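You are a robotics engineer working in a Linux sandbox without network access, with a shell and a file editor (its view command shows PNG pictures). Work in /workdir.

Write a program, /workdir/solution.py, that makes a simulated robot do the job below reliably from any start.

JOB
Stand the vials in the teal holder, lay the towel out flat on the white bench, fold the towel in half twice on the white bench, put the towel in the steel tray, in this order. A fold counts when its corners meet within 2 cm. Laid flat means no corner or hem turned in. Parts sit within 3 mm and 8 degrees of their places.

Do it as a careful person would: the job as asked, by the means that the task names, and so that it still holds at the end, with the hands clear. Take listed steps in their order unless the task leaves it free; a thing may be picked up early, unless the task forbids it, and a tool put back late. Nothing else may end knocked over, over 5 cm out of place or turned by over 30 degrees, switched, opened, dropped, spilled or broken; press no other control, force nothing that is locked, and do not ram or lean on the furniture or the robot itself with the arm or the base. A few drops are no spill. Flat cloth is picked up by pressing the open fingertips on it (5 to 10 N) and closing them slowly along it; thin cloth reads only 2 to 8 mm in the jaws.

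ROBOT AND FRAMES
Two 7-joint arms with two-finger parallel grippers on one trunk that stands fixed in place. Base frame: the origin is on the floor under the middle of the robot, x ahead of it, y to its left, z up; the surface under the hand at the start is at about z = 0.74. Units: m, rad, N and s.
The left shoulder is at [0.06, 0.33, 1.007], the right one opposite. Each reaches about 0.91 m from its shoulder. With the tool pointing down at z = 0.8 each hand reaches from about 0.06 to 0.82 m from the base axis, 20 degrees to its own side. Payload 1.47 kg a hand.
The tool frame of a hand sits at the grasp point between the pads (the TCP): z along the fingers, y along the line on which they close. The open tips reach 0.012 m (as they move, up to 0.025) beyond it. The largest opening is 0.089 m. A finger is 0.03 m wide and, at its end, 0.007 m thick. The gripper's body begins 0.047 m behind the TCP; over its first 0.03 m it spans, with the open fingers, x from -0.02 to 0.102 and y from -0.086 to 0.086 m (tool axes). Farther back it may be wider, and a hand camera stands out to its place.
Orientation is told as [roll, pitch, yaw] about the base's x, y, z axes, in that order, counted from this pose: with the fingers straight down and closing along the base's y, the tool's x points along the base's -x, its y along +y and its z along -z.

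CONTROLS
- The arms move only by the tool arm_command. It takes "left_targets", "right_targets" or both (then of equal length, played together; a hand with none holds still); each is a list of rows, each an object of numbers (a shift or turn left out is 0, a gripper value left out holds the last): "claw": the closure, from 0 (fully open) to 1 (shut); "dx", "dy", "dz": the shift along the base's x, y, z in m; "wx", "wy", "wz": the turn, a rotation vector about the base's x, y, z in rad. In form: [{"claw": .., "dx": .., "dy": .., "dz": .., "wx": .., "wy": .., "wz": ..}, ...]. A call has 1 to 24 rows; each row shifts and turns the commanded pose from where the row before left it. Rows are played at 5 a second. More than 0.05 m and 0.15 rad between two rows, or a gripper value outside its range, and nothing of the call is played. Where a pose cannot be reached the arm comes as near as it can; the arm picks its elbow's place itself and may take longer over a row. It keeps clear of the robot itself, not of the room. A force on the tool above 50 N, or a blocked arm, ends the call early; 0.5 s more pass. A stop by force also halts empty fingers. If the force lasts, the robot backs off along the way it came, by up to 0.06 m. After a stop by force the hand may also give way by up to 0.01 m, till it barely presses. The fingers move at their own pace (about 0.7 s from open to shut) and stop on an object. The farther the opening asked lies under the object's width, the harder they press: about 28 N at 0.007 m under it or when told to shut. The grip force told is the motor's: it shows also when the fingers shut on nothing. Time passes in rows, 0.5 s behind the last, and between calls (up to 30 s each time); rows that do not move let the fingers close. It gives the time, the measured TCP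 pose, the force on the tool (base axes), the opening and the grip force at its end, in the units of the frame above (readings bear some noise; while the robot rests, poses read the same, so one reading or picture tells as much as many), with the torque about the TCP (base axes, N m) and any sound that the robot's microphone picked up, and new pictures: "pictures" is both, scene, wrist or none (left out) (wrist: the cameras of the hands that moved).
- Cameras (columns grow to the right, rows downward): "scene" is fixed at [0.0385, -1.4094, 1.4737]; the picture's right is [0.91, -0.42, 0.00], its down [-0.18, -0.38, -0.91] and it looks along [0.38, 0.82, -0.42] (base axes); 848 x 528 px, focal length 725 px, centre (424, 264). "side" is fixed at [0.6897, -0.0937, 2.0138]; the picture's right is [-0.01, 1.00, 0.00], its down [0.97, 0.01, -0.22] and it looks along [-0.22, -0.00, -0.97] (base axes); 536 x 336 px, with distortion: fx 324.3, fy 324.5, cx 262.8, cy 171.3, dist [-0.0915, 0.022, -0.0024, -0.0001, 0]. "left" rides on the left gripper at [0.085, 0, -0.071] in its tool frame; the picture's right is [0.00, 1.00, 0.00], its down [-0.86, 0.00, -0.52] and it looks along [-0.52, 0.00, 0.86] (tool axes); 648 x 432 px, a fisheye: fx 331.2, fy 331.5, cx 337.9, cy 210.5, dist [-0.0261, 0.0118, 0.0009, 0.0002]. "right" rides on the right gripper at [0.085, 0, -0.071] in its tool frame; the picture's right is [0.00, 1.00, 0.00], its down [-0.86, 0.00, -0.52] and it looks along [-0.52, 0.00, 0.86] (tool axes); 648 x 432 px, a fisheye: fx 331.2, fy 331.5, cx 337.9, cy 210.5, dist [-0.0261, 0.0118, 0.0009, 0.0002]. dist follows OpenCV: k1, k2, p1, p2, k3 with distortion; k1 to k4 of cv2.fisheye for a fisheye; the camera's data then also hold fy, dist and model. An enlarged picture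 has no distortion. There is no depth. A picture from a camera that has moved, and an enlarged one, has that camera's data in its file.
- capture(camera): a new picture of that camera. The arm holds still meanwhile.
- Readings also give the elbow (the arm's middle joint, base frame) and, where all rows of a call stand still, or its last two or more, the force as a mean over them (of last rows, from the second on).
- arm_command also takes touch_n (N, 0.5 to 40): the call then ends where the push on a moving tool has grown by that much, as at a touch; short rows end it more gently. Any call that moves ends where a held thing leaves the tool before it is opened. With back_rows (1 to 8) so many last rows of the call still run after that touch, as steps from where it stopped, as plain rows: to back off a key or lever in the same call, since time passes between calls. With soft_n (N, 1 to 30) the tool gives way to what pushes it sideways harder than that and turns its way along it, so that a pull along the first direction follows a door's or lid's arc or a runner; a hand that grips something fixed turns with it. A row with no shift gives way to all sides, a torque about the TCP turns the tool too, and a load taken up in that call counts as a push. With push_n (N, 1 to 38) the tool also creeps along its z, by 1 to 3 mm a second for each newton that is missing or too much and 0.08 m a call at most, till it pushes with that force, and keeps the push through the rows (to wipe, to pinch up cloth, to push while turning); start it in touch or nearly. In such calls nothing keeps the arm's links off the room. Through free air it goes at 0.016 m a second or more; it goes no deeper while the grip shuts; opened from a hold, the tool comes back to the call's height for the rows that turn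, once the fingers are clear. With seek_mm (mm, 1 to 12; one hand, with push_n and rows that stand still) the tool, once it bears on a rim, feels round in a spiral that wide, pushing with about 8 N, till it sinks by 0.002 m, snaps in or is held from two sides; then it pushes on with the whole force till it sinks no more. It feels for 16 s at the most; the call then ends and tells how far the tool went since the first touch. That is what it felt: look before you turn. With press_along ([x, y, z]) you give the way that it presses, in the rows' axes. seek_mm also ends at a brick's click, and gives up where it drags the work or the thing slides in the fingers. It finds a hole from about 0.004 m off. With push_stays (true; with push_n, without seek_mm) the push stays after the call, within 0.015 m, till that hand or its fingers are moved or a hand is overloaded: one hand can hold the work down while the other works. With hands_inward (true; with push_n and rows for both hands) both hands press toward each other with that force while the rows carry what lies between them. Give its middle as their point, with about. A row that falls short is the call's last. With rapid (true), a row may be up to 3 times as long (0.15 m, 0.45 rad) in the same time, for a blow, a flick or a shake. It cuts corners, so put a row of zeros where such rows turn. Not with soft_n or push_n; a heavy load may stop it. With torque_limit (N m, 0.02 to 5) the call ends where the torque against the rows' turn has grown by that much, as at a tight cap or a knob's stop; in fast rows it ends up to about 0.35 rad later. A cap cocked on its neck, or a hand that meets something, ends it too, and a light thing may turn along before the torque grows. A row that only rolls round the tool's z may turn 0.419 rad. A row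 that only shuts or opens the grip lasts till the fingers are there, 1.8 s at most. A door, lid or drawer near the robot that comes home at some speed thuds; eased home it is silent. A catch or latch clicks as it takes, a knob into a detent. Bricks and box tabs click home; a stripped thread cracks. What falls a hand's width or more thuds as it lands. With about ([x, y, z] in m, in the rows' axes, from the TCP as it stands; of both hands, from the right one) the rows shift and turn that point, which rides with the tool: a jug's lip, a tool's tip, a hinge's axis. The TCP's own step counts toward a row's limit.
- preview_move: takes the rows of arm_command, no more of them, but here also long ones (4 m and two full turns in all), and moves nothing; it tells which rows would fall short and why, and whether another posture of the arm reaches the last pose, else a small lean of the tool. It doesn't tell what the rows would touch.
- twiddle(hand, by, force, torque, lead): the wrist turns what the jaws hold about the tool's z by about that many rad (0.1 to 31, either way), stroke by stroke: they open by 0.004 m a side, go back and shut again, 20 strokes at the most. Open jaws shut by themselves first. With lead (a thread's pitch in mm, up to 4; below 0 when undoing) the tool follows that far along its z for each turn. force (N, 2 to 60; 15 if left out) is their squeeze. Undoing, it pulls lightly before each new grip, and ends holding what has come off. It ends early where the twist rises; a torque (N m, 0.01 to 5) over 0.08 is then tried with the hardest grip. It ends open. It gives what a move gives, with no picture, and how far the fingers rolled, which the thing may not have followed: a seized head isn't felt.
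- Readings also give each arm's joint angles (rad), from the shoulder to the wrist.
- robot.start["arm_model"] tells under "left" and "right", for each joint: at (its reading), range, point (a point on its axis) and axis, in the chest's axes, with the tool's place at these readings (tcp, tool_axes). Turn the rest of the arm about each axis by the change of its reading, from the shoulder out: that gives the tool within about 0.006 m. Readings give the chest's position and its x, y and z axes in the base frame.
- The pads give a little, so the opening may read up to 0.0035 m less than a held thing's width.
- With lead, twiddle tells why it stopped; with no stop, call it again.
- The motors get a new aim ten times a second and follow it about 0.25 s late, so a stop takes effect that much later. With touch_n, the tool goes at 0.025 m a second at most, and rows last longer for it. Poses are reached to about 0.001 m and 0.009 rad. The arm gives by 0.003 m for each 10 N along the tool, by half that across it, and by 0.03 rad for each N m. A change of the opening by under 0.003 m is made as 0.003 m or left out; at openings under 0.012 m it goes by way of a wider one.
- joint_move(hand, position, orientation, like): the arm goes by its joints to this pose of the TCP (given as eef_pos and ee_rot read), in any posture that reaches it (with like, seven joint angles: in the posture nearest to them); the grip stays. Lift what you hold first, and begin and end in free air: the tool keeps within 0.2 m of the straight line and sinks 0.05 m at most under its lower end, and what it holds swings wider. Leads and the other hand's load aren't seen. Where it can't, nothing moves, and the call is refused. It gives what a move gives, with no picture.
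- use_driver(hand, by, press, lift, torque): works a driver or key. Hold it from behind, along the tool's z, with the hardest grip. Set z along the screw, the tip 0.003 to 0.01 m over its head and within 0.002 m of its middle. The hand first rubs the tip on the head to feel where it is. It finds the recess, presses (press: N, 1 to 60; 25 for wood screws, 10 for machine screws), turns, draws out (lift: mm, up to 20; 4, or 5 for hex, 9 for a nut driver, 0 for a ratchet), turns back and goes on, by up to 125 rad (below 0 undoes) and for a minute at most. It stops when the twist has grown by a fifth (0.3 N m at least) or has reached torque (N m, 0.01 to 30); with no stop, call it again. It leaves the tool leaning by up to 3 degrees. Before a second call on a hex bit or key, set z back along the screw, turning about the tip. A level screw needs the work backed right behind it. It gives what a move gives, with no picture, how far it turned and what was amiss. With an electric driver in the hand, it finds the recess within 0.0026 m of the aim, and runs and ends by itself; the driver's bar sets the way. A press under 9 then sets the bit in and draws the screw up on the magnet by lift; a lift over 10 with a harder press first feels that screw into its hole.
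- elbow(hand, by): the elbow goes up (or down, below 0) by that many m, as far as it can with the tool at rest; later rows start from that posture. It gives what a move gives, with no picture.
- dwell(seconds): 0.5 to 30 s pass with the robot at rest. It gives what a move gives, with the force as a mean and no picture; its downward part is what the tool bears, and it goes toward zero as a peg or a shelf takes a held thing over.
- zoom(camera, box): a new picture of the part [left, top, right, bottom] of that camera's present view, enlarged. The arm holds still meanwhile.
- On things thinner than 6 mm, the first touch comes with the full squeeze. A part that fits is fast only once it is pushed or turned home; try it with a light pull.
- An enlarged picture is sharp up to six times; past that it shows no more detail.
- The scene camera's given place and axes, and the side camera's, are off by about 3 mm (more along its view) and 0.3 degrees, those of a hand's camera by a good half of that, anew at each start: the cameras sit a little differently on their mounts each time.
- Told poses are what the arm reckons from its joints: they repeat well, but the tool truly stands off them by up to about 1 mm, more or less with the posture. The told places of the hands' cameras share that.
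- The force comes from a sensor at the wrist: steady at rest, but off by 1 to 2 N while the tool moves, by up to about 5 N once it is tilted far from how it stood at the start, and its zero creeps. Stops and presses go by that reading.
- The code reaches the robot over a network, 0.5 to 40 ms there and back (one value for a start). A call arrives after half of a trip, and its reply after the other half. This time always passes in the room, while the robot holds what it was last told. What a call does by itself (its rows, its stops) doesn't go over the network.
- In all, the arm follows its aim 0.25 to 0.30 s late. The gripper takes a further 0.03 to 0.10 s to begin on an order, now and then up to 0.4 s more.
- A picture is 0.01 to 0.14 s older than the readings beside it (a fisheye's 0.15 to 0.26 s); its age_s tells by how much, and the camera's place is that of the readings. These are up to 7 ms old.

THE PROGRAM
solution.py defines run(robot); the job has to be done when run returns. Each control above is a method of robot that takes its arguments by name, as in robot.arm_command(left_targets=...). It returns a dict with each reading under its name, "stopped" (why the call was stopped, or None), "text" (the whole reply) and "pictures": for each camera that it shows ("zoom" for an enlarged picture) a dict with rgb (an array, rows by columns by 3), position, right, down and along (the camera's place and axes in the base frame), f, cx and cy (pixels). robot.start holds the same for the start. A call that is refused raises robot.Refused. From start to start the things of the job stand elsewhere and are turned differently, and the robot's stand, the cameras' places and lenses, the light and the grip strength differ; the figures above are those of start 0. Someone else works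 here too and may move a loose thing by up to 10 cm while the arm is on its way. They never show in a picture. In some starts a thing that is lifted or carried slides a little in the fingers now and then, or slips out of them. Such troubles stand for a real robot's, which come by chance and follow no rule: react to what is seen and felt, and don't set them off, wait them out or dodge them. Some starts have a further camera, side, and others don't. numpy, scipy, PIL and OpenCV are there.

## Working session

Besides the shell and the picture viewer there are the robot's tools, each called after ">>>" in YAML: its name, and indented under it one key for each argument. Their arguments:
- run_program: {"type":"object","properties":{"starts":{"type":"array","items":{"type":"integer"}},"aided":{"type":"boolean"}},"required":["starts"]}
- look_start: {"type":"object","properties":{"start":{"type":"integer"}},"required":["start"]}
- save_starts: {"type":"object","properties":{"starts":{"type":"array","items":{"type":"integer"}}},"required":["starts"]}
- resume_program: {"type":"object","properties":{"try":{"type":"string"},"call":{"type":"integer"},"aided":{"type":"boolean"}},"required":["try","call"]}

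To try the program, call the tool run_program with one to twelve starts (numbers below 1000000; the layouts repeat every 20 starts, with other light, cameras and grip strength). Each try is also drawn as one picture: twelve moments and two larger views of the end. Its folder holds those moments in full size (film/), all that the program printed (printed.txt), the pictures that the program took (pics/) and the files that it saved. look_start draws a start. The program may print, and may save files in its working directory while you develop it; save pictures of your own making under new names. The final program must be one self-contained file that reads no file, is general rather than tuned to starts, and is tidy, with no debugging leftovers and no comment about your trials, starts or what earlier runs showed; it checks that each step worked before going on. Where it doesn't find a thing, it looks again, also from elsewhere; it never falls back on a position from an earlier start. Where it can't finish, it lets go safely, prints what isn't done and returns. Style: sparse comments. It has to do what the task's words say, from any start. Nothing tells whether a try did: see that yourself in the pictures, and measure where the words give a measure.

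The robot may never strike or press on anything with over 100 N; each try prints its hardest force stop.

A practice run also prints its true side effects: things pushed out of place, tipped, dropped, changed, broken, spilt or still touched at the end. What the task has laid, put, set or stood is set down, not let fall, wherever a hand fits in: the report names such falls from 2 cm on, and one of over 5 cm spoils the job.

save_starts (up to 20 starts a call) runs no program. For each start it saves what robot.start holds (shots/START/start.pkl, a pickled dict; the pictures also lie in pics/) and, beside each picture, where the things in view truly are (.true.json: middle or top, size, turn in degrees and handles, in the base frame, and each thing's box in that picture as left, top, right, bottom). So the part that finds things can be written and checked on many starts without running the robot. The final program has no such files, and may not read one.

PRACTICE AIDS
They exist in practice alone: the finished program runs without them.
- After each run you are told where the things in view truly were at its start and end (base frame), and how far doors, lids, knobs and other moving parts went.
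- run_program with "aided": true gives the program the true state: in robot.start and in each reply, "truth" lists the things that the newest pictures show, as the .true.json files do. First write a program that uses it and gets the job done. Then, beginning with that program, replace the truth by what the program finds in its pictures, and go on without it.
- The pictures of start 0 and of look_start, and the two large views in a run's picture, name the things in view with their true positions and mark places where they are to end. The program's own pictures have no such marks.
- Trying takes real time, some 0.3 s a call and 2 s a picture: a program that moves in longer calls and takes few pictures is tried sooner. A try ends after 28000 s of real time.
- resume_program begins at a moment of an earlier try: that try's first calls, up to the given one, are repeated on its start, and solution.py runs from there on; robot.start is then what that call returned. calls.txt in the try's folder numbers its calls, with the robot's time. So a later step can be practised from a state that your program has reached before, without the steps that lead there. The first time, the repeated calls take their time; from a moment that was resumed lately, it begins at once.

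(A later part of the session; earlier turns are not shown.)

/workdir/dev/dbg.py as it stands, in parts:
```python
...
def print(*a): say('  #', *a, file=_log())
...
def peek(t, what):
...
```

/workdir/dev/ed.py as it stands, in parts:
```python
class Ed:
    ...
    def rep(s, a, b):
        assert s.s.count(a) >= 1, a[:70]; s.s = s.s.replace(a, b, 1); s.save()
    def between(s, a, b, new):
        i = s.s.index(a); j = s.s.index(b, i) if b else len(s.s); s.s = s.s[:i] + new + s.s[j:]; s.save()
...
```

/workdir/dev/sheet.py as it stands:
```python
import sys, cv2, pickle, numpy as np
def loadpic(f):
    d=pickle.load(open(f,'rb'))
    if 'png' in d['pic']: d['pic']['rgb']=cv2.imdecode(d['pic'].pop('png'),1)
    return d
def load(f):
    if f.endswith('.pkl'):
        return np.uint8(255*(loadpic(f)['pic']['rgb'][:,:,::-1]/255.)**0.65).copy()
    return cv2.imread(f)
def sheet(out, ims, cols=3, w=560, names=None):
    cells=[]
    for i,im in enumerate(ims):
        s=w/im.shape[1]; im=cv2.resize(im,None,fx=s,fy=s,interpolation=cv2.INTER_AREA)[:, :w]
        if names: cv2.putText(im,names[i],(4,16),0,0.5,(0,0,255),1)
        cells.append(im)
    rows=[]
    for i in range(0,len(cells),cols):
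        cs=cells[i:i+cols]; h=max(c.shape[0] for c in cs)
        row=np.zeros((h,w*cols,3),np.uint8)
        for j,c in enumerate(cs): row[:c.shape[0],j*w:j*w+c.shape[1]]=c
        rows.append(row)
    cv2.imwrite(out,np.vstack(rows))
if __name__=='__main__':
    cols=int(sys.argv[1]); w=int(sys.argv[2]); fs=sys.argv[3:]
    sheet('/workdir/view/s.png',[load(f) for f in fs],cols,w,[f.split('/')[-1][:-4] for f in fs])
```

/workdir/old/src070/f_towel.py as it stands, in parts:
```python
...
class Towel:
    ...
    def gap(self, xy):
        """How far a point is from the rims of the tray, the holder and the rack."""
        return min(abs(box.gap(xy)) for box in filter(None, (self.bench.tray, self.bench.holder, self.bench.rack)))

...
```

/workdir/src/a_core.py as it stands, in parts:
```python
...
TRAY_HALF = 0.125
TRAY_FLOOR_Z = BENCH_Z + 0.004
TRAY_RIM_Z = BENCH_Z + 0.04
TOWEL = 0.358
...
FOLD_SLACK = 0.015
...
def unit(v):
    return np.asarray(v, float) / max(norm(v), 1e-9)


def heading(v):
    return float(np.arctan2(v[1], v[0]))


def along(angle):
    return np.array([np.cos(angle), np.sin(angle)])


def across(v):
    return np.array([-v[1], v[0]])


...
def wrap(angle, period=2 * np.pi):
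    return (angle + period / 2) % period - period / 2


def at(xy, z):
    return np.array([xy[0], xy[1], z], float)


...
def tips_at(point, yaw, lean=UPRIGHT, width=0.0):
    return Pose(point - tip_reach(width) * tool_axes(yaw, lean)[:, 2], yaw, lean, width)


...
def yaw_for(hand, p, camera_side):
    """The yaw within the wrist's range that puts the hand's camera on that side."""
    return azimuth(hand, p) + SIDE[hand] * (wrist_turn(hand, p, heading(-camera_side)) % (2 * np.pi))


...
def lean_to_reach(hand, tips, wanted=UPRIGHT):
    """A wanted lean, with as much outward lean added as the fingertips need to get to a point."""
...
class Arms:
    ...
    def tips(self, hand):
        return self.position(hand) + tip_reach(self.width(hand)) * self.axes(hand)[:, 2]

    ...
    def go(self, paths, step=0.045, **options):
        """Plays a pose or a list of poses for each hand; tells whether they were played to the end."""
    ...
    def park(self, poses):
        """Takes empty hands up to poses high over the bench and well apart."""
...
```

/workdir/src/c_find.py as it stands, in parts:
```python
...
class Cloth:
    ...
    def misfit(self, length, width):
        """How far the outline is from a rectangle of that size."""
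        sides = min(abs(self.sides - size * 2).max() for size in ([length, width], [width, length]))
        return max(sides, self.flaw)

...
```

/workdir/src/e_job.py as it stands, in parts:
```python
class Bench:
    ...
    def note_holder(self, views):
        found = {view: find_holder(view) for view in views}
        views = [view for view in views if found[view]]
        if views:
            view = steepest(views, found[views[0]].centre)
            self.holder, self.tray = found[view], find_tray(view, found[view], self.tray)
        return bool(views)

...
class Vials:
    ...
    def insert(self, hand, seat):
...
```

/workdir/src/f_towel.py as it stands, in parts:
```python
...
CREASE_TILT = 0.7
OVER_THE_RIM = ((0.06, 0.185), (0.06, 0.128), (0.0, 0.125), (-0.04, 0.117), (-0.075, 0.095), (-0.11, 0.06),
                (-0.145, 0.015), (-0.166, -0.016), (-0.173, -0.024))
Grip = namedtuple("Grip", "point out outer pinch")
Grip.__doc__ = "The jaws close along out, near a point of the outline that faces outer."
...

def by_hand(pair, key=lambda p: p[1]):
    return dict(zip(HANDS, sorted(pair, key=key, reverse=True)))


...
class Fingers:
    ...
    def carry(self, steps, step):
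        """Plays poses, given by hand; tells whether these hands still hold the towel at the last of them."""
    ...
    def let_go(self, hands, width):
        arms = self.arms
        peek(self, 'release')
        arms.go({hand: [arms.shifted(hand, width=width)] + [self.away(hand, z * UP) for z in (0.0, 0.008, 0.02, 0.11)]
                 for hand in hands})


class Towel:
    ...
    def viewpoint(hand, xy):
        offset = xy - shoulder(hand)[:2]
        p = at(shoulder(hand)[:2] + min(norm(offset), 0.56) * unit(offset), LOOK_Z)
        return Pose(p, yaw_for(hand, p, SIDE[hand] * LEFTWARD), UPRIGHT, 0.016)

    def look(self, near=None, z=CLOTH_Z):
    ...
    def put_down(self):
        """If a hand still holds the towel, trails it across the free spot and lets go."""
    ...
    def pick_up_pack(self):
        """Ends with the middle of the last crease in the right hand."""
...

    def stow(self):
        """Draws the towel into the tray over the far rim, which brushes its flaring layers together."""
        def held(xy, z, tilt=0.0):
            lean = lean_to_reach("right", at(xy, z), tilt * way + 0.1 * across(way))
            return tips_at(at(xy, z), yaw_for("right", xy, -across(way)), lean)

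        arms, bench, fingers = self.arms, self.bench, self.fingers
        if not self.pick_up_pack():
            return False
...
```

View /workdir/view/s.png

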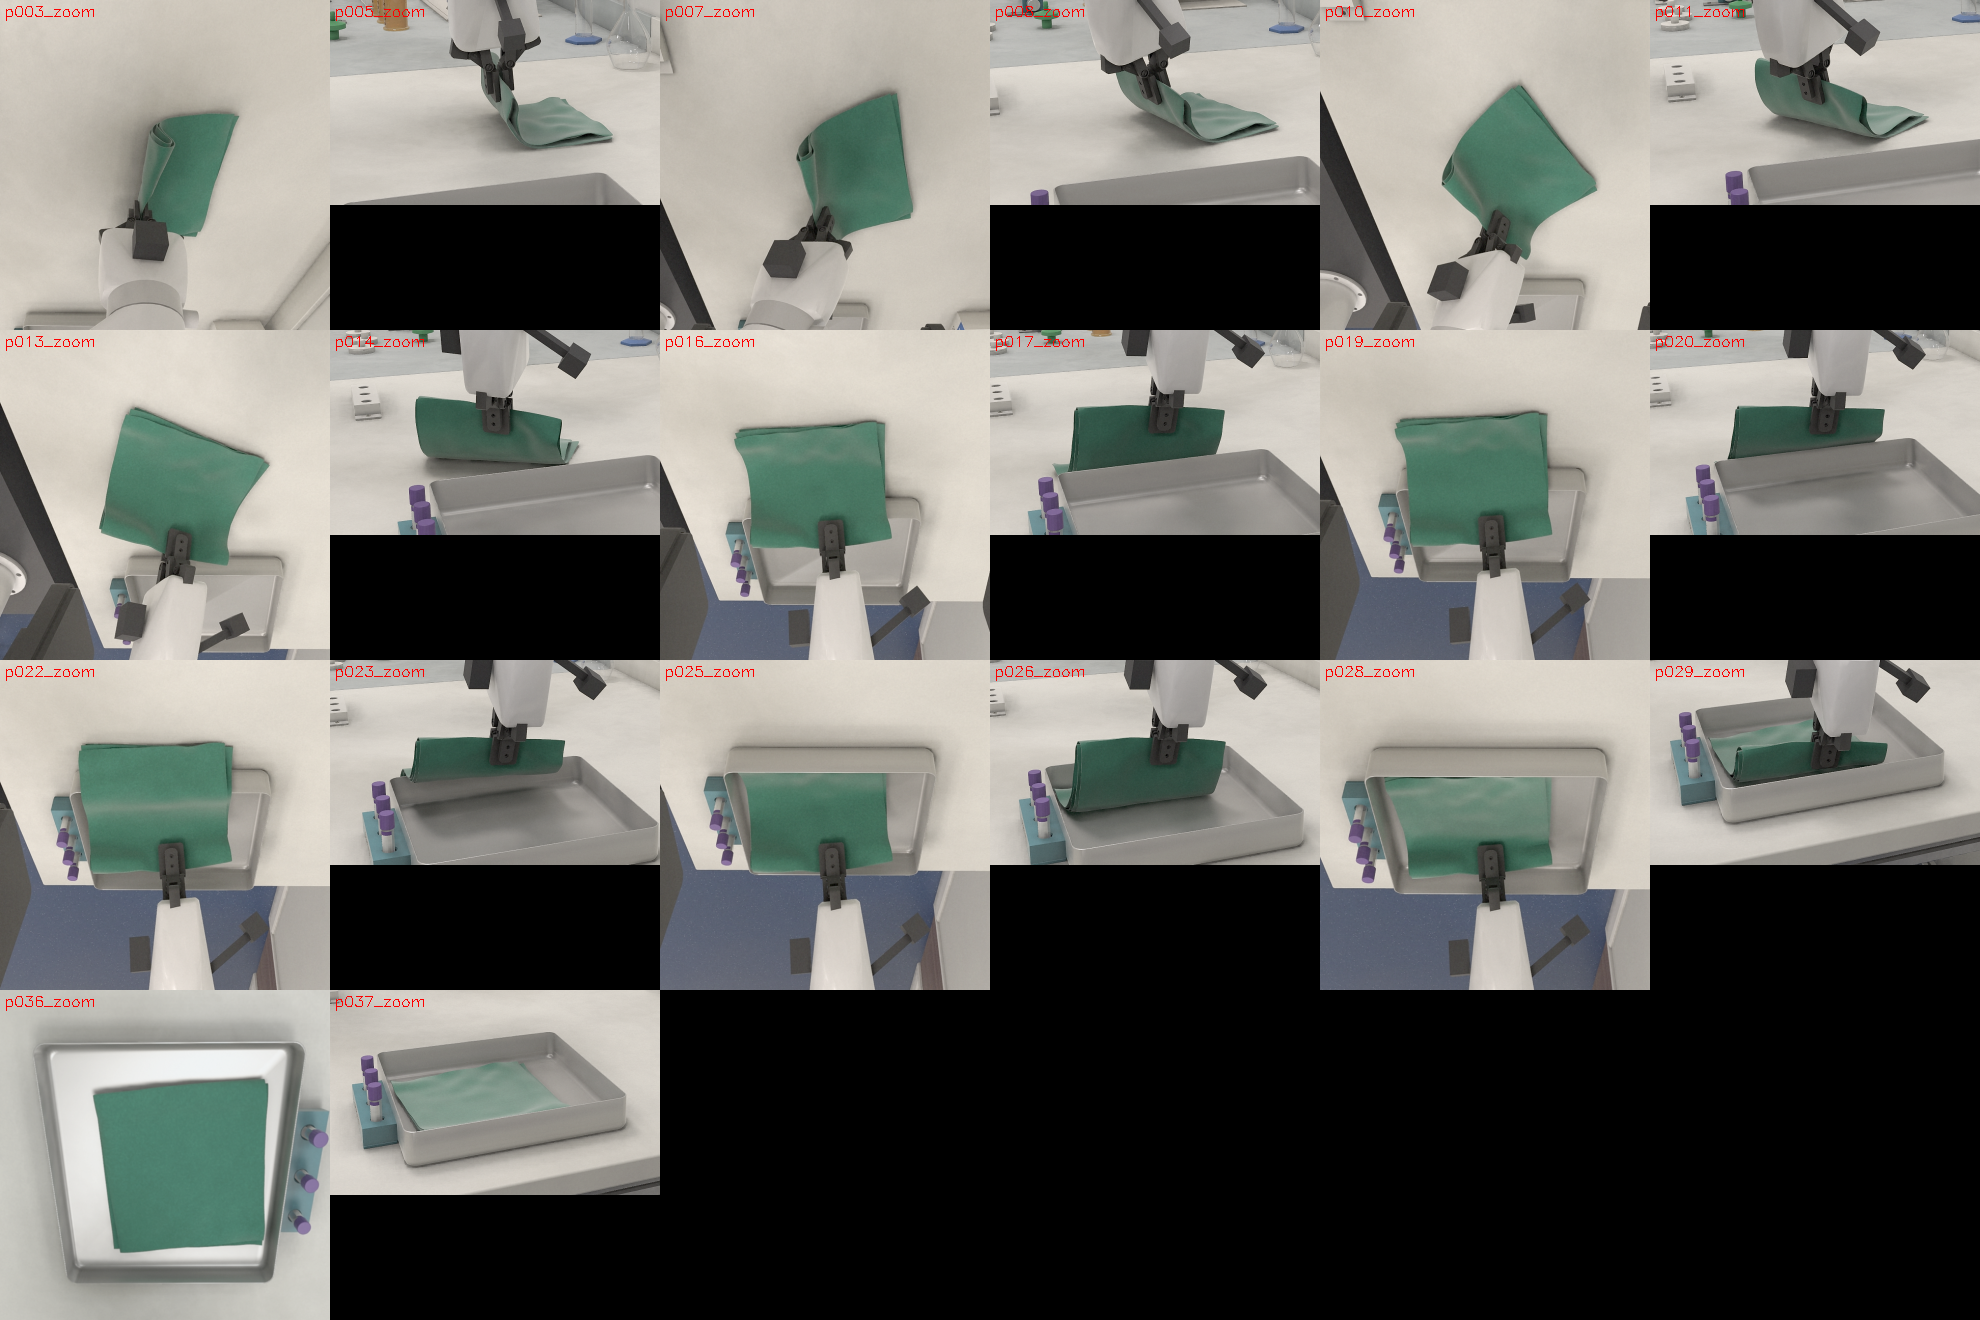

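```bash
cd /workdir; for d in runs/080_start*; do echo $d $(grep "strip place" $d/log.txt | cut -c 16-) $(grep "tray seen" $d/log.txt | cut -c 14-40) $(grep -A0 "quad" $d/log.txt | tail -1 | sed 's/.*quad//' | python3 -c "import sys,numpy as np; print(np.array(eval(sys.stdin.read())).mean(0).round(3))") $(grep -B1 handed $d/log.txt | head -1 | cut -c 28-80); done; cat dev/ed.py; cat dev/mock.py | head -80
```

```text
runs/080_start500 [0.49 0.01] [1. 0.] False [ 0.4249 -0.4204] [ [ 0.426 -0.42 ] R n12 [0.5274,-0.0112,0.8114] r[-0.09,-0.09,1.61] F[
runs/080_start501 [0.49 0.01] [1. 0.] False [ 0.4264 -0.3159] [ [ 0.424 -0.312] R n12 [0.5234,-0.0054,0.8116] r[-0.09,-0.09,1.54] F[
runs/080_start502 [0.49 0.01] [1. 0.] False [ 0.4254 -0.3184] [ [ 0.43 -0.317] R n12 [0.5237,-0.0076,0.8113] r[-0.09,-0.09,1.63] F[
runs/080_start504 [0.496 0.004] [1. 0.] False [ 0.5244 -0.4137] [ [ 0.529 -0.415] R n12 [0.5267,-0.0086,0.8121] r[-0.09,-0.1,1.57] F[-
runs/080_start506 [0.49 0. ] [1. 0.] False [ 0.4816 -0.4165] [ [ 0.484 -0.408] R n12 [0.5275,-0.0093,0.8118] r[-0.09,-0.1,1.6] F[-0
runs/080_start508 [0.49 0.01] [1. 0.] False [ 0.424 -0.4195] [ [ 0.428 -0.417] R n12 [0.5298,-0.0006,0.8127] r[-0.1,-0.09,1.62] F[-
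runs/080_start511 [0.546 0.01 ] [1. 0.006] False [ 0.5729 -0.3663] [ [ 0.57 -0.359] R n12 [0.5814,-0.0061,0.8106] r[-0.09,-0.1,1.53] F[0
runs/080_start515 [0.548 0.01 ] [1. 0.0091] False [ 0.5736 -0.3698] [ [ 0.574 -0.362] R n12 [0.5877,-0.0054,0.8105] r[-0.09,-0.1,1.54] F[0
runs/080_start519 [0.49 0.06] [0.9996 0.0266] False [ 0.477 -0.2639] [ [ 0.473 -0.258] R n12 [0.5248,0.0465,0.811] r[-0.09,-0.1,1.58] F[-1.
runs/080_start524 [0.498 0.002] [1. 0.] False [ 0.5246 -0.4155] [ [ 0.522 -0.413] R n12 [0.5283,-0.0129,0.8122] r[-0.1,-0.1,1.57] F[-0
runs/080_start531 [0.55 0.01] [0.9999 0.0122] [ 0.605 -0.057]
runs/080_start539 [0.49 0.058] [0.9998 0.0213] False [ 0.4771 -0.2663] [ [ 0.477 -0.259] R n12 [0.5268,0.0448,0.8122] r[-0.09,-0.09,1.59] F[-
class Ed:
    def __init__(s, p): s.p = '/workdir/' + p; s.s = open(s.p).read()
    def rep(s, a, b):
        assert s.s.count(a) >= 1, a[:70]; s.s = s.s.replace(a, b, 1); s.save()
    def between(s, a, b, new):
        i = s.s.index(a); j = s.s.index(b, i) if b else len(s.s); s.s = s.s[:i] + new + s.s[j:]; s.save()
    def save(s): open(s.p, 'w').write(s.s)
# kinematic mock with a painted towel, for catching crashes
import sys, pickle, os; sys.path.insert(0, '/workdir'); os.chdir('/tmp')
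from solution import *
import solution as S
class Mock:
    class Refused(Exception): pass
    def __init__(s, n, drop=None):
        s.start = pickle.load(open('/workdir/shots/%d/start.pkl' % n, 'rb')); s.s = {k: v for k, v in s.start.items() if k not in ('pictures', 'truth')}
        s.o = np.array({0: (0, 0), 1: (0, .1), 4: (.1, 0), 11: (.15, .05), 19: (.05, .15)}[n]); s.n = 0; s.drop = drop
        s.shape = np.array([[.423, .067], [.6, .195], [.496, .336], [.42, .19]]) + s.o; s.stage = 0; s.high = False; s.maxlean = 0
    def reply(s): return dict(s.s, stopped=None, text='', pictures={})
    def dwell(s, **k): return s.reply()
    def joint_move(s, hand, position, orientation, like):
        s.s[hand + '_eef_pos'] = position; s.s[hand + '_ee_rot'] = orientation; s.s[hand + '_joint angles'] = list(like); return s.reply()
    def arm_command(s, **k):
        s.n += 1
        for h in HANDS:
            rows = k.get(h + '_targets', []); assert len(rows) <= 24
            for r in rows:
                d = np.array([r['dx'], r['dy'], r['dz']]); w = np.array([r['wx'], r['wy'], r['wz']])
                assert norm(d) <= .05 and (norm(w) <= .15 or norm(d) < 1e-9), (d, w)
                p0 = np.array(s.s[h + '_eef_pos']); p = p0 + d; s.s[h + '_eef_pos'] = p.tolist()
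                s.s[h + '_ee_rot'] = (Rotation.from_rotvec(w) * Rotation.from_euler('xyz', s.s[h + '_ee_rot'])).as_euler('xyz').tolist()
                j = list(s.s[h + '_joint angles']); j[6] += SIDE[h] * (w[2] - azimuth(h, p) + azimuth(h, p0)); s.s[h + '_joint angles'] = j
                if 'claw' in r:
                    was = s.s[h + '_grip_width']; s.s[h + '_grip_width'] = max(0.004, (1 - r['claw']) * .089)
                    if was < .005 and r['claw'] < 1 and s.high and p[2] < .8: s.next(); s.high = False
                if s.s[h + '_grip_width'] == .004 and p[2] > .85: s.high = True
                s.s[h + '_force'] = [0, 0, 8.0 * (p[2] < .769)]
        if s.drop and s.n >= s.drop and s.high: s.s['left_grip_width'] = 0.0; s.drop = None; s.stage = -1
        return s.reply()
    def next(s):
        s.stage += 1; c = np.array([max(.5, .4 + s.o[0]), s.o[1] - .08]); R = lambda c, a, b: Box(c, along(0.02), np.array([a, b])).corners()
        s.shape = [c + np.array([[-.15, -.15], [.04, -.04], [.15, .15], [-.04, .04]]), c + np.array([[.13, -.24], [.13, .24], [-.14, 0]]), R(c, .179, .179), R(s.t.strip_place()[0], .179, .09), R(c, .09, .09), R(s.o + [.427, -.415], .09, .09)][min(s.stage, 5)]
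    def capture(s, camera):
        p = dict(s.start['pictures'][camera])
        if camera in HANDS:
            R = Rotation.from_euler('xyz', s.s[camera + '_ee_rot']).as_matrix() @ FINGERS_DOWN
            p.update(position=s.s[camera + '_eef_pos'] + R @ [.085, 0, -.071], right=R @ [0, 1, 0], down=R @ unit([-.86, 0, -.52]), along=R @ unit([-.52, 0, .86]))
            v = View(p); im = np.full((432, 648, 3), 200, np.uint8)
            for poly, z, col in ((s.shape, .742, (50, 125, 100)), (Box(s.o + [.284, -.415], along(np.pi / 2), HOLDER_HALF).corners(), .763, (70, 150, 165)), (Box(s.o + [.284, -.415], along(np.pi / 2), HOLDER_HALF).corners(), .745, (70, 150, 165))):
                q = np.concatenate([np.linspace(a, b, 30) for a, b in zip(poly, np.roll(poly, -1, 0))])
                cv2.fillPoly(im, [np.int32(np.clip(v.project(np.c_[q, np.full(len(q), z)]), -2000, 2000) * 16)], col, shift=4)
            p['rgb'] = im
        return dict(pictures={camera: p})
    def zoom(s, **k): return dict(pictures={'zoom': s.start['pictures']['scene']})
def towel(n, drop=None, variant=1):
    m = Mock(n, drop); S.VARIANT = 9; S.ONCE = False
    r, a, b, t = setup(m, *m.o); t.cloth = None; m.t = t
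    try: t.run(); say(n, drop, 'done', m.n)
    except Failed as e: say(n, drop, 'failed', e)
if __name__ == '__main__':
    for n, d, v in ((0, None, 0), (11, None, 1), (4, None, 2), (19, 10, 1), (1, 60, 1)): towel(n, d, v)
```

```bash
cd /workdir && cat src/e_job.py
```

```text
class Bench:
    """What the hands' cameras have seen of the workplace."""

    def __init__(self, arms):
        self.arms = arms
        self.views = []
        self.holder = self.tray = self.rack = self.clutter = None

    @staticmethod
    def lookout(hand, xy):
        p = at(xy, LOOK_Z)
        yaw = SIDE[hand] * max(0.0, SIDE[hand] * azimuth(hand, p) + 0.3)
        return Pose(p, yaw, -0.15 * along(yaw), 0.016)

    def surveys(self):
        """Yields both hands' views from one lookout after another."""
        for x, y in ((0.30, 0.22), (0.48, 0.16), (0.42, 0.45)):
            self.arms.park({hand: self.lookout(hand, (x, SIDE[hand] * y)) for hand in HANDS})
            self.views = [self.arms.look(hand) for hand in HANDS]
            self.note_holder(self.views)
            yield self.views

    def stand_aside(self, hand):
        self.arms.park({hand: self.lookout(hand, (0.38, SIDE[hand] * 0.62))})

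    def note_holder(self, views):
        found = {view: find_holder(view) for view in views}
        views = [view for view in views if found[view]]
        if views:
            view = steepest(views, found[views[0]].centre)
            self.holder, self.tray = found[view], find_tray(view, found[view], self.tray)
        return bool(views)

    def furniture(self):
        return [box for box in (self.tray, self.holder, self.rack) if box]

    def clearance(self, *obstacles):
        """For each point of the plan, half the side of the largest free square round it."""
        blocked = find_clutter(self.views) if self.clutter is None else self.clutter.copy()
        for box in self.furniture() + list(obstacles):
            blocked |= box.gap(PLAN) < 0
        return cv2.distanceTransform(np.uint8(~blocked), cv2.DIST_C, 3) * CELL

    def free_spot(self, room, near, *obstacles):
        score = 4 * np.minimum(self.clearance(*obstacles), room) - np.linalg.norm(PLAN - near, axis=2)
        return PLAN.reshape(-1, 2)[score.argmax()]


def hand_for(points):
    return min(HANDS, key=lambda hand: max(norm(p - shoulder(hand)[:2]) for p in points))


class Vials:
    """Takes the vials to the holder one by one."""

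    def __init__(self, arms, bench):
        self.arms, self.bench = arms, bench
        self.total = 0
        self.housed = []
        self.foot = None
        self.to_do = ["stand the vials in the holder", *TOWEL_STEPS]

    def run(self):
        for _ in range(9):
            loose, holes = self.take_stock()
            print('stock', loose, holes, len(self.housed))
            if len(self.housed) >= max(self.total, 1) and not (loose and holes):
                return
            if not loose or not holes:
                raise Failed("the holder shows no free hole" if loose else "a vial is nowhere to be seen")
            if any(self.bench.rack.gap(cap) > 0 and self.stand_up(cap) for cap in loose):
                continue
            loose.sort(key=lambda cap: norm(cap - self.bench.holder.centre))
            holes.sort(key=lambda hole: -norm(hole - loose[0]))
            hand = hand_for(loose + holes)
            self.bench.stand_aside(OTHER[hand])
            for i, (cap, hole) in enumerate(zip(loose, holes)):
                foot_z = self.clear_height(cap, hole, loose[i + 1:] + self.housed)
                if not (self.pick(hand, cap, foot_z) and self.place(hand, hole, foot_z)):
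                    self.put_down(hand)
                    break
        raise Failed("the vials would not all go into the holder")

    def give_up(self):
        for hand in filter(self.holding, HANDS):
            self.put_down(hand)

    def take_stock(self):
        """The vials outside the holder, and its free holes."""
        bench = self.bench
        for views in bench.surveys():
            if bench.holder is None:
                continue
            seen = sorted(((norm(cap - view.origin[:2]), cap) for view in views for cap in find_caps(view)), key=lambda s: s[0])
            caps = []
            for _, cap in seen:
                if nearest(caps, cap, 0.03) is None:
                    caps.append(cap)
            loose = [cap for cap in caps if bench.holder.gap(cap) > -0.005]
            self.housed = [cap for cap in caps if bench.holder.gap(cap) <= -0.005]
            holes = find_holes(steepest(views, bench.holder.centre), bench.holder.centre)
            if caps and bool(loose) == bool(holes) and len(caps) >= self.total:
                break
        if bench.holder is None:
            raise Failed("the teal holder is nowhere to be seen")
        if bench.rack is None and loose:
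            bench.rack = Box(np.mean(loose, 0), box_round(loose).axis if len(loose) > 1 else LEFTWARD, RACK_HALF)
        self.total = self.total or len(caps)
        return loose, holes

    def clear_height(self, start, end, caps):
        """How high the vial's foot has to travel to pass over what is on the way."""
        way = Box((start + end) / 2, unit(end - start), np.array([norm(end - start) / 2, 0.03]))
        cells = grid(*way, 0.005)
        towel = any(view.sample(view.green, cells, TRAY_RIM_Z).mean() > 0.003 for view in self.bench.views)
        return CAP_TOP_Z + 0.03 if towel or any(way.gap(cap) < 0 for cap in caps) else TRAY_RIM_Z + 0.012

    def free_spot(self):
        cloth = find_towel(self.bench.views)
        return self.bench.free_spot(0.15, [0.43, 0.0], *([cloth.box] if cloth else []))

    def holding(self, hand):
        return 0.008 < self.arms.width(hand) < 0.018 and self.arms.state[hand + "_grip_force"] > 4

    def foot_at(self, xy, z, yaw, lean):
        return Pose(at(xy, z) - tool_axes(yaw, lean) @ self.foot, yaw, lean)

    def grasp(self, hand, foot):
        """Shuts the jaws and notes where the vial's foot is in the tool's frame."""
        arms = self.arms
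        arms.go({hand: arms.shifted(hand, width=0.0)})
        self.foot = arms.axes(hand).T @ (foot - arms.position(hand)) * [1, 0, 1]
        return self.holding(hand)

    def release(self, hand):
        self.arms.go({hand: self.arms.shifted(hand, width=VIAL_OPEN)})
        self.arms.go({hand: self.arms.shifted(hand, 0.06 * UP)}, step=0.02)

    def pick(self, hand, cap, foot_z):
        arms, bench = self.arms, self.bench
        top = CAP_TOP_Z if min(bench.rack.gap(cap), bench.tray.gap(cap)) < 0 else BENCH_Z + VIAL_LENGTH
        side = bench.rack.axis * np.sign(bench.rack.axis @ (cap - shoulder(hand)[:2]))
        yaw = yaw_for(hand, cap, side)
        for lean in np.arange(0.0, 0.6, 0.05)[:, None] * side:
            hover = tips_at(at(cap, top + 0.05), yaw, lean, VIAL_OPEN)
            if stretch(hand, hover) < STRETCH_LIMIT:
                break
        if not arms.travel(hand, [hover._replace(p=hover.p - at(0.04 * side, -0.03)), hover]):
            return False
        cap = nearest(find_caps(arms.look(hand), top), cap, 0.02)
        print('cap', cap, lean)
        if cap is None:
            return False
        arms.sync([hand])
        arms.go({hand: [tips_at(at(cap + 0.01 * lean, z), yaw, lean, 2 * CAP_RADIUS)._replace(width=VIAL_OPEN)
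                        for z in (top + 0.015, top - CAP_GRIP)]}, step=0.02)
        if self.grasp(hand, at(cap, top - VIAL_LENGTH)):
            arms.go({hand: arms.shifted(hand, (foot_z - top + VIAL_LENGTH) * UP)}, step=0.012)
        return self.holding(hand)

    def place(self, hand, hole, foot_z):
        """Sights the hole from just beyond it; if the holder has moved, backs off for a wider view."""
        arms, held = self.arms, self.arms.aim[hand]
        yaw = min((yaw_for(hand, hole, s * self.bench.holder.axis) for s in (1, -1)), key=lambda y: abs(y - held.yaw))
        lean, past = turned(held.lean, yaw - held.yaw), 0.02
        for _ in range(4):
            hover = self.foot_at(hole + past * along(yaw), foot_z, yaw, lean)
            arms.rise(hover.p[2], [hand])
            if not (arms.travel(hand, [hover], 0.035) and self.holding(hand)):
                break
            found = nearest(find_holes(arms.look(hand), hole, 0.13), hole)
            print('hole', found)
            if found is not None and past > 0 and norm(found - hole) < 0.015:
                return self.insert(hand, self.foot_at(found, CAP_TOP_Z - VIAL_LENGTH, yaw, lean))
            hole, past = (hole, -0.08) if found is None else (found, 0.02)
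            foot_z = CAP_TOP_Z + 0.015
        return False

    def insert(self, hand, seat):
        def above(height):
            return seat._replace(p=seat.p + height * UP)

        def short():
            return arms.position(hand)[2] - seat.p[2]

        arms = self.arms
        arms.sync([hand])
        if not arms.travel(hand, [above(short()), above(0.036)], 0.02):
            return False
        arms.sync([hand])
        for _ in range(3):
            arms.go({hand: [above(min(0.03, short())), above(0.001)]}, step=0.003, touch_n=5.0)
            print('short', arms.position(hand) - seat.p)
            if short() < 0.008:
                break
        else:
            arms.go({hand: [arms.aim[hand]] * 2}, push_n=6.0, seek_mm=5.0, press_along=[0, 0, -1])
        if short() > 0.014:
            return False
        self.release(hand)
        return True

    def put_down(self, hand):
        """Stands a vial that is still in the hand on the bench."""
        arms = self.arms
        if self.holding(hand):
            spot, (_, yaw, lean, _) = self.free_spot(), arms.aim[hand]
            hover = self.foot_at(spot, CAP_TOP_Z + 0.03, yaw, lean)
            arms.rise(hover.p[2], [hand])
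            arms.travel(hand, [hover, self.foot_at(spot, BENCH_Z + 0.02, yaw, lean)], 0.03)
            arms.sync([hand])
            arms.go({hand: self.foot_at(spot, BENCH_Z - 0.004, yaw, lean)}, step=0.002, touch_n=2.5)
        self.release(hand)

    def stand_up(self, near):
        """If the vial there has fallen, lays it where there is room, takes it aslant and tips it upright."""
        def over(cap, way, height, slant=0.0, width=None):
            return tips_over(cap, height, yaw_for(hand, cap, way), slant * way, 2 * CAP_RADIUS)._replace(width=width)

        arms, spot = self.arms, self.free_spot()
        hand = hand_for([near, spot])
        self.bench.stand_aside(OTHER[hand])
        views = []
        for shift in (0.08, -0.04):
            arms.park({hand: over(near + shift * AHEAD, SIDE[hand] * LEFTWARD, 0.15, width=0.026)})
            views.append(arms.look(hand))
        fallen = find_fallen(views, near)
        print('fallen', fallen)
        if fallen is None:
            return False
        arms.roll({hand: over(*fallen, 0.1).yaw})
        arms.travel(hand, [over(*fallen, 0.12), over(*fallen, 0.07)])
        arms.sync([hand])
        arms.go({hand: [over(*fallen, 0.05), over(*fallen, 0.001)]}, step=0.005, touch_n=5.0)
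        if self.grasp(hand, at(fallen[0], BENCH_Z)):
            way = SIDE[hand] * across(along(azimuth(hand, spot)))
            arms.rise(TRAVEL_Z + 0.02, [hand])
            arms.roll({hand: over(spot, way, 0.1).yaw})
            if arms.travel(hand, [over(spot, way, 0.11), over(spot, way, 0.012)], 0.03) and self.holding(hand):
                arms.sync([hand])
                arms.go({hand: over(spot, way, 0.001)}, step=0.003)
                arms.go({hand: arms.shifted(hand, width=0.022)})
                arms.go({hand: [over(spot + 0.012 * slant * way, way, 0.003, slant) for slant in np.linspace(0.0, VIAL_SLANT, 8)]})
                arms.go({hand: over(spot + 0.012 * way, way, 0.0, VIAL_SLANT)}, step=0.001, touch_n=3.0)
                if self.grasp(hand, at(spot + (VIAL_LENGTH - 0.008) * way, LYING_Z - 0.002)):
                    arms.go({hand: [over(spot, way, 0.03, VIAL_SLANT), over(spot, way, 0.13, VIAL_SLANT - 1.53)]}, step=0.02)
        self.put_down(hand)
        return True
```

```bash
cd /workdir && python3 - <<'E'
import sys; sys.path.insert(0,'dev')
from ed import Ed
e=Ed('src/f_towel.py')
e.between('OVER_THE_RIM =','Grip = namedtuple','''OVER_THE_RIM = ((0.02, 0.03), (0.11, 0.03), (0.145, 0.015), (0.168, -0.016), (0.176, -0.024))
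''')
e.rep('''def by_hand(pair''','''def tow_path(start, way, end, last_way, length=0.1):
    """Where to lead a thing that trails along a way, so that it turns like a cart; yields points and ways."""
    knots = np.array([start + length * way, start, end + 2 * length * last_way, end + length * last_way])
    for share in np.linspace(0.1, 1, 10):
        chord = knots
        while len(chord) > 2:
            chord = chord[:-1] + share * np.diff(chord, axis=0)
        way = unit(chord[0] - chord[1])
        yield chord[0] + share * (chord[1] - chord[0]) - length * way, way


def by_hand(pair''')
e.between('    def stow(self):',None,'''    def sight_rim(self):
        """Where the hand is to cross the tray's left rim, and the way out of the tray there."""
        self.bench.note_holder([self.arms.look("left")])
        tray = self.bench.tray
        out = across(along(wrap(heading(tray.axis), np.pi / 2)))
        print('tray seen', tray.centre, out)
        return tray.centre + TRAY_HALF * out - 0.016 * across(out), out

    def stow(self):
        """Tows the towel along the bench and over the tray's rim; if it hung free, its sides would flute and pleat."""
        def held(xy, z, way, tilt=0.3):
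            lean = lean_to_reach("right", at(xy, z), tilt * way + 0.1 * across(way))
            return {"right": tips_at(at(xy, z), yaw_for("right", xy, -across(way)), lean)}

        arms, bench, fingers = self.arms, self.bench, self.fingers
        if not self.pick_up_pack():
            return False
        arms.park({"left": self.viewpoint("left", bench.tray.centre + [-0.05, 0.55])})
        (rim, out), (inside, clear) = self.sight_rim(), OVER_THE_RIM[0]
        path = tow_path(arms.tips("right")[:2], -across(along(arms.aim["right"].yaw)), rim - inside * out, out)
        if fingers.carry([held(xy, TRAY_RIM_Z + clear * min(1.0, 0.2 * (i + 1)), way, 0.12 + 0.02 * i)
                          for i, (xy, way) in enumerate(path)], 0.015):
            peek(self, 'hang')
            arms.go({"left": self.viewpoint("left", bench.tray.centre + [-0.1, 0.38])})
            rim, out = self.sight_rim()
            if fingers.carry([held(rim - inside * out, TRAY_RIM_Z + height, out) for inside, height in OVER_THE_RIM], 0.012):
                fingers.let_go(["right"], 0.03)
        self.put_down()
        self.look(bench.tray.centre, TRAY_FLOOR_Z + 0.004)
        peek(self, 'lying')
        return self.cloth.misfit(TOWEL / 2, TOWEL / 2) < FOLD_SLACK and bench.tray.gap(self.cloth.quad).max() < 0
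''')
E
cat src/c_find.py
```

```text
def box_round(points):
    centre, size, angle = cv2.minAreaRect(np.float32(points))
    axis, half = along(np.radians(angle)), np.array(size) / 2
    return Box(np.array(centre), axis, half) if half[0] > half[1] else Box(np.array(centre), across(axis), half[::-1])


def nearest(points, target, within=np.inf):
    best = min(points, key=lambda p: norm(p - target), default=None)
    return best if best is not None and norm(best - target) < within else None


def steepest(views, xy):
    return min(views, key=lambda view: norm(view.origin[:2] - xy) / (view.origin[2] - BENCH_Z))


def find_caps(view, top_z=CAP_TOP_Z):
    """The axes of the vials, if they are upright. A cap's far edge belongs to its top, its near edge to its side."""
    caps = []
    for outline in view.outlines(view.purple, top_z):
        away = unit(outline.mean(0) - view.origin[:2])
        u, v = outline @ away, outline @ across(away)
        radius = np.ptp(v) / 2
        if 0.6 * CAP_RADIUS < radius < 1.8 * CAP_RADIUS and np.ptp(u) > 1.2 * CAP_RADIUS:
            caps.append((u.max() - radius) * away + (v.min() + radius) * across(away))
    return caps


def find_fallen(views, near):
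    """A cap that two views show at the bench's height, and the way from it to the vial's foot."""
    def tint(way):
        body = grid(cap + 0.035 * way, way, (0.018, 0.005), 0.001)
        return sum(view.sample(np.minimum(view.violet, 0.08), body, LYING_Z).mean() for view in views)

    cells = grid(near, AHEAD, (0.09, 0.09), 0.001)
    core = cells[shrunk(np.minimum(*(view.sample(view.purple, cells, LYING_Z) for view in views)) > 0.5, 3)]
    if len(core) < 25:
        return None
    cap = np.median(core, 0)
    return cap, max(map(along, np.arange(0.0, 2 * np.pi, 0.04)), key=tint)


def find_holder(view):
    for outline in view.outlines(view.teal, HOLDER_TOP_Z):
        cells = grid(box_round(outline).centre, along(0.0), (0.1, 0.1), 0.001)
        solid = np.minimum(view.sample(view.teal, cells, HOLDER_TOP_Z), view.sample(view.teal, cells, BENCH_Z + 0.008)) > 0.5
        if solid.sum() > 2000:
            box = box_round(cells[solid])
            if (abs(box.half - HOLDER_HALF) < 0.009).all():
                return box._replace(half=HOLDER_HALF)
    return None


def find_holes(view, near, half=0.09, cell=0.0005):
    """The holder's empty holes: rings that are darker inside than outside all the way round."""
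    cells = grid(near, along(0.0), (half, half), cell)
    shade = np.log(view.sample(view.level, cells, HOLDER_TOP_Z) + 0.03)
    teal = view.sample(view.teal, cells, HOLDER_TOP_Z)
    offsets = grid(np.zeros(2), along(0.0), (0.012, 0.012), cell)
    radius = np.linalg.norm(offsets, axis=2)

    def ring(image, inner, outer):
        kernel = np.float32((radius >= inner) & (radius < outer))
        return cv2.filter2D(image, -1, kernel / kernel.sum())

    shade = np.maximum(shade, ring(shade, 0.008, 0.011) - 0.3)
    score = ring(shade, HOLE_RADIUS, HOLE_RADIUS + 0.002) - ring(shade, HOLE_RADIUS - 0.002, HOLE_RADIUS)
    score[(ring(teal, 0.008, 0.011) < 0.85) | (ring(teal, 0.0, HOLE_RADIUS) < 0.3)] = 0
    peaks = (score > 0.1) & (score == cv2.dilate(score, np.ones((41, 41), np.uint8)))
    return list(cells[peaks])


def find_tray(view, holder, known):
    """The tray hangs on one of the holder's long sides: the one where three rims show."""
    def rims(tray):
        contrast = []
        for out in (tray.axis, across(tray.axis), -across(tray.axis)):
            strip = grid(tray.centre + TRAY_HALF * out, out, (0.02, 0.09), 0.001)
            contrast.append(np.median(np.ptp(view.sample(view.level, strip, TRAY_RIM_Z - 0.01), axis=0)))
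        floor = grid(tray.centre, tray.axis, (0.09, 0.09), 0.01)
        return np.minimum(contrast, 0.2).sum() * view.sample(view.grey, floor, TRAY_FLOOR_Z).mean()

    sides = across(holder.axis), -across(holder.axis)
    trays = [Box(holder.centre + HOLDER_TO_TRAY * side, side, np.full(2, TRAY_HALF)) for side in sides]
    return max(trays, key=(lambda tray: tray.axis @ known.axis) if known else rims)


CELL = 0.002
PLAN = grid(np.array([0.56, 0.0]), along(0.0), (0.44, 0.72), CELL)
Corner = namedtuple("Corner", "p out angle")
Strip = namedtuple("Strip", "near far spare")


def on_plan(image, xy):
    index = np.clip(np.rint((xy - PLAN[0, 0]) / CELL).astype(int), 0, np.array(image.shape) - 1)
    return image[index[..., 0], index[..., 1]]


def mosaic(views, masks, z):
    """Masks of several views on one plan of the bench, and which part of the plan was seen."""
    total = weight = 0.0
    for view, mask in zip(views, masks):
        cast = view.sample(np.dstack([mask & view.clear, view.clear]), PLAN, z)
        nearness = (((PLAN - view.origin[:2]) ** 2).sum(2) + 0.05) ** -3
        total, weight = total + nearness * cast[..., 0], weight + nearness * cast[..., 1]
    return total > 0.5 * weight, weight > 0


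class Cloth:
    """The towel's outline from above, anticlockwise."""

    def __init__(self, views, outline, whole):
        self.views, self.outline, self.whole = views, outline, whole
        self.box = box_round(outline)
        self.share = area(outline) / TOWEL ** 2
        self.quad = self.fit_quad()
        self.sides = np.linalg.norm(np.roll(self.quad, -1, 0) - self.quad, axis=1)
        self.missing = np.array([np.linalg.norm(outline - p, axis=1).min() for p in self.quad])
        self.flaw = max(self.ragged, self.missing.max() - 0.004)

    def fit_quad(self):
        """The corners in which lines through the four edges meet."""
        corners, lines = self.box.corners(), []
        self.ragged = 0.0
        for a, b in zip(corners, np.roll(corners, -1, 0)):
            u, v = Box(a, unit(b - a), None).local(self.outline).T
            edge = (abs(u / norm(b - a) - 0.5) < 0.38) & (v < 0.5 * self.box.half.min())
            slope, offset = np.polyfit(u[edge], v[edge], 1) if edge.sum() > 9 else (0.0, 0.0)
            self.ragged = max(self.ragged, np.max(abs(v - slope * u - offset)[edge], initial=0.0))
            normal = across(unit(b - a)) - np.clip(slope, -0.4, 0.4) * unit(b - a)
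            lines.append(np.r_[normal, normal @ a + offset])
        pairs = np.stack([np.roll(lines, 1, 0), lines], 1)
        return np.linalg.solve(pairs[..., :2], pairs[..., 2:])[..., 0]

    def misfit(self, length, width):
        """How far the outline is from a rectangle of that size."""
        sides = min(abs(self.sides - size * 2).max() for size in ([length, width], [width, length]))
        return max(sides, self.flaw)

    def edge(self, out):
        """The two ends of the edge that faces that way."""
        i = np.argmax((self.quad + np.roll(self.quad, -1, 0)) @ out)
        return self.quad[i], self.quad[(i + 1) % 4]

    def end(self, corner, out):
        """A corner of the quad, moved along one of its edges to where the views, on average, show the cloth to end."""
        inward = across(out) * np.sign(across(out) @ (self.box.centre - corner))
        shifts = [find_edge(view, corner + 0.03 * inward, out, 0.015) for view in self.views]
        return corner + np.mean([shift for shift in shifts if shift is not None] or 0.0) * out

    def corners(self):
        """The outline's sharp outer points."""
        before, after = (np.roll(self.outline, k, 0) - self.outline for k in (13, -13))
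        angles = (np.arctan2(before[:, 1], before[:, 0]) - np.arctan2(after[:, 1], after[:, 0])) % (2 * np.pi)
        found = []
        for i in np.argsort(angles):
            if angles[i] > 2.6:
                break
            if all(norm(self.outline[i] - c.p) > 0.035 for c in found):
                body = self.outline[np.linalg.norm(self.outline - self.outline[i], axis=1) < 0.045]
                found.append(Corner(self.outline[i], unit(self.outline[i] - body.mean(0)), angles[i]))
        return found


def find_towel(views, z=CLOTH_Z):
    green, seen = mosaic(views, [view.green for view in views], z)
    green = cv2.medianBlur(np.uint8(shrunk(grown(green, 1), 1)), 3)
    contour = max(cv2.findContours(green, cv2.RETR_EXTERNAL, cv2.CHAIN_APPROX_NONE)[0], key=cv2.contourArea, default=None)
    if contour is None or cv2.contourArea(contour) * CELL ** 2 < 0.06 * TOWEL ** 2:
        return None
    outline = PLAN[contour[:, 0, 1], contour[:, 0, 0]]
    if cv2.contourArea(np.float32(outline), True) < 0:
        outline = outline[::-1]
    tangents = np.roll(outline, -2, 0) - np.roll(outline, 2, 0)
    outline = outline + tangents[:, ::-1] * [0.15, -0.15]
    return Cloth(views, outline, on_plan(shrunk(seen, 3), outline).mean() > 0.98)


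def find_clutter(views):
    """Where the plan shows anything but bare bench top or towel: things, edges, the seam to the next bench."""
    def marked(view):
        level = np.uint8(np.clip(view.level * 170, 0, 255))
        marks = ~view.grey | (view.level < 0.4) | (level < 0.85 * cv2.medianBlur(level, 15))
        return grown(marks, 1) & ~grown(shrunk(view.green, 2) | ~view.clear, 16)

    clutter, seen = mosaic(views, [marked(view) for view in views], BENCH_Z)
    return clutter | ~seen


def find_edge(view, middle, out, half_length, reach=0.035):
    """How far beyond a point the towel ends along a direction; None if its edge does not show there."""
    strip = grid(middle, out, (reach, half_length), 0.0005)
    green, clear = np.moveaxis(view.sample(np.dstack([view.green, view.clear]), strip, CLOTH_Z), 2, 0)
    balance = np.cumsum((2 * green - 1) * clear, axis=0)
    shows = (balance.max(0) > 10) & (balance.max(0) - balance[-1] > 4)
    return np.median(balance.argmax(0)[shows] + 1) * 0.0005 - reach if shows.mean() > 0.5 else None


def find_corner(view, corner, out, outer, close=0.03):
    """A corner seen from close by, where the edges facing out and outer meet; the second is measured that close to it."""
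    for way, back, span in ((out, outer, 0.03), (outer, out, close)):
        shift = find_edge(view, corner - span * back, way, span / 2)
        if shift is None:
            return None
        corner = corner + shift * way
    return corner


def find_strip(view, middle, way):
    """The towel folded once, with its crease on the right; the crease's near end may be hidden."""
    left = across(way)
    near, far, crease = corners = [find_corner(view, middle + TOWEL / 2 * u + TOWEL / 4 * v, u, v)
                                   for u, v in ((-way, left), (way, left), (way, -left))]
    print('strip', corners)
    if any(corner is None for corner in corners):
        return None
    spare = norm(far - crease) - TOWEL / 2
    return Strip(near, far, max(spare - 0.002, 0.0)) if max(abs(norm(far - near) - TOWEL), abs(spare)) < FOLD_SLACK else None


def find_middle(view, middle, outer):
    """The middle of a full-length edge seen from close by; None if the edge has moved along itself."""
    ends = [find_edge(view, middle - 0.02 * outer + TOWEL / 2 * way, way, 0.012) for way in (across(outer), -across(outer))]
    depth = find_edge(view, middle, outer, 0.03)
    print('middle', ends, depth)
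    ends = [end for end in ends if end is not None]
    if depth is None or not ends or not -0.02 < max(ends) < 0.013:
        return None
    return middle + depth * outer


def find_tip(view, tip, out):
    cells = grid(tip, out, (0.03, 0.02), 0.001)
    points = cells[shrunk(view.sample(view.green, cells, CLOTH_Z + 0.003) > 0.5, 1)]
    if len(points) < 60:
        return None
    depth = (points - tip) @ out
    end = points[depth > depth.max() - 0.015].mean(0)
    return end + (depth.max() + 0.002 - (end - tip) @ out) * out if depth.max() < 0.025 else None
```

```bash
cd /workdir && for s in 544 546 559; do echo $s: $(ls runs/082_start$s/pics | grep png | sed 's/.png//; s/_left/L/; s/_right/R/' | tr '\n' ' ' | cut -c 28-420); done; python3 dev/sheet.py 7 280 $(ls runs/082_start546/pics/*.png | sed -n 5,39p)
```

```text
544: e 002L 003R 008R 018L 019R 028R 030R 037R 043R 051R 061L 062R 071R 073R 080R 086R 093R 100R 107L 108R 115L 116R 120L 121R 138L 139R 142L 143R 160L 161R 163L 164R 180L 181R 185L 186R 203L 223L 225L 235L 236R 244R 271L 272R 276L 277R 293L 294R 297L 298R 306R 325L 326R 329L 330R 342L 343R 346L 347R 362L 363R 367L 368R 386L 387R 389L 390R 405L 406R 408L 409R 423L 424R 426L 427R 442L 443R 445L 4
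546: e 002L 003R 009R 015R 023R 029R 037R 047L 048R 057R 059R 066R 076L 077R 086R 088R 112L 113R 122R 124R 130R 135R 142L 143R 148L 149R 153L 154R 173L 174R 176L 177R 193L 194R 197L 198R 215L 228L 230L 240L 241R 243R 253L 272L 279L 280R
559: e 005L 006R 010L 016L 025L 031L 039L 045L 056L 057R 062L 063R 067L 068R 096L 097R 101L 102R 120L 121R 125L 126R 145L 159L 161L 171L 172R 174R 185L 203L 210L 211R 219R 238L 240R 243L 244R 261L 262R 266L 267R 284L 285R 287L 288R 303L 304R 306L 307R 321L 322R 324L 325R 340L 341R 343L 344R 359L 360R 362L 363R 385L 386R 388L 389R 404L 405R 407L 408R 423L 424R 426L 427R 442L 443R 445L 446R 460L 4
```

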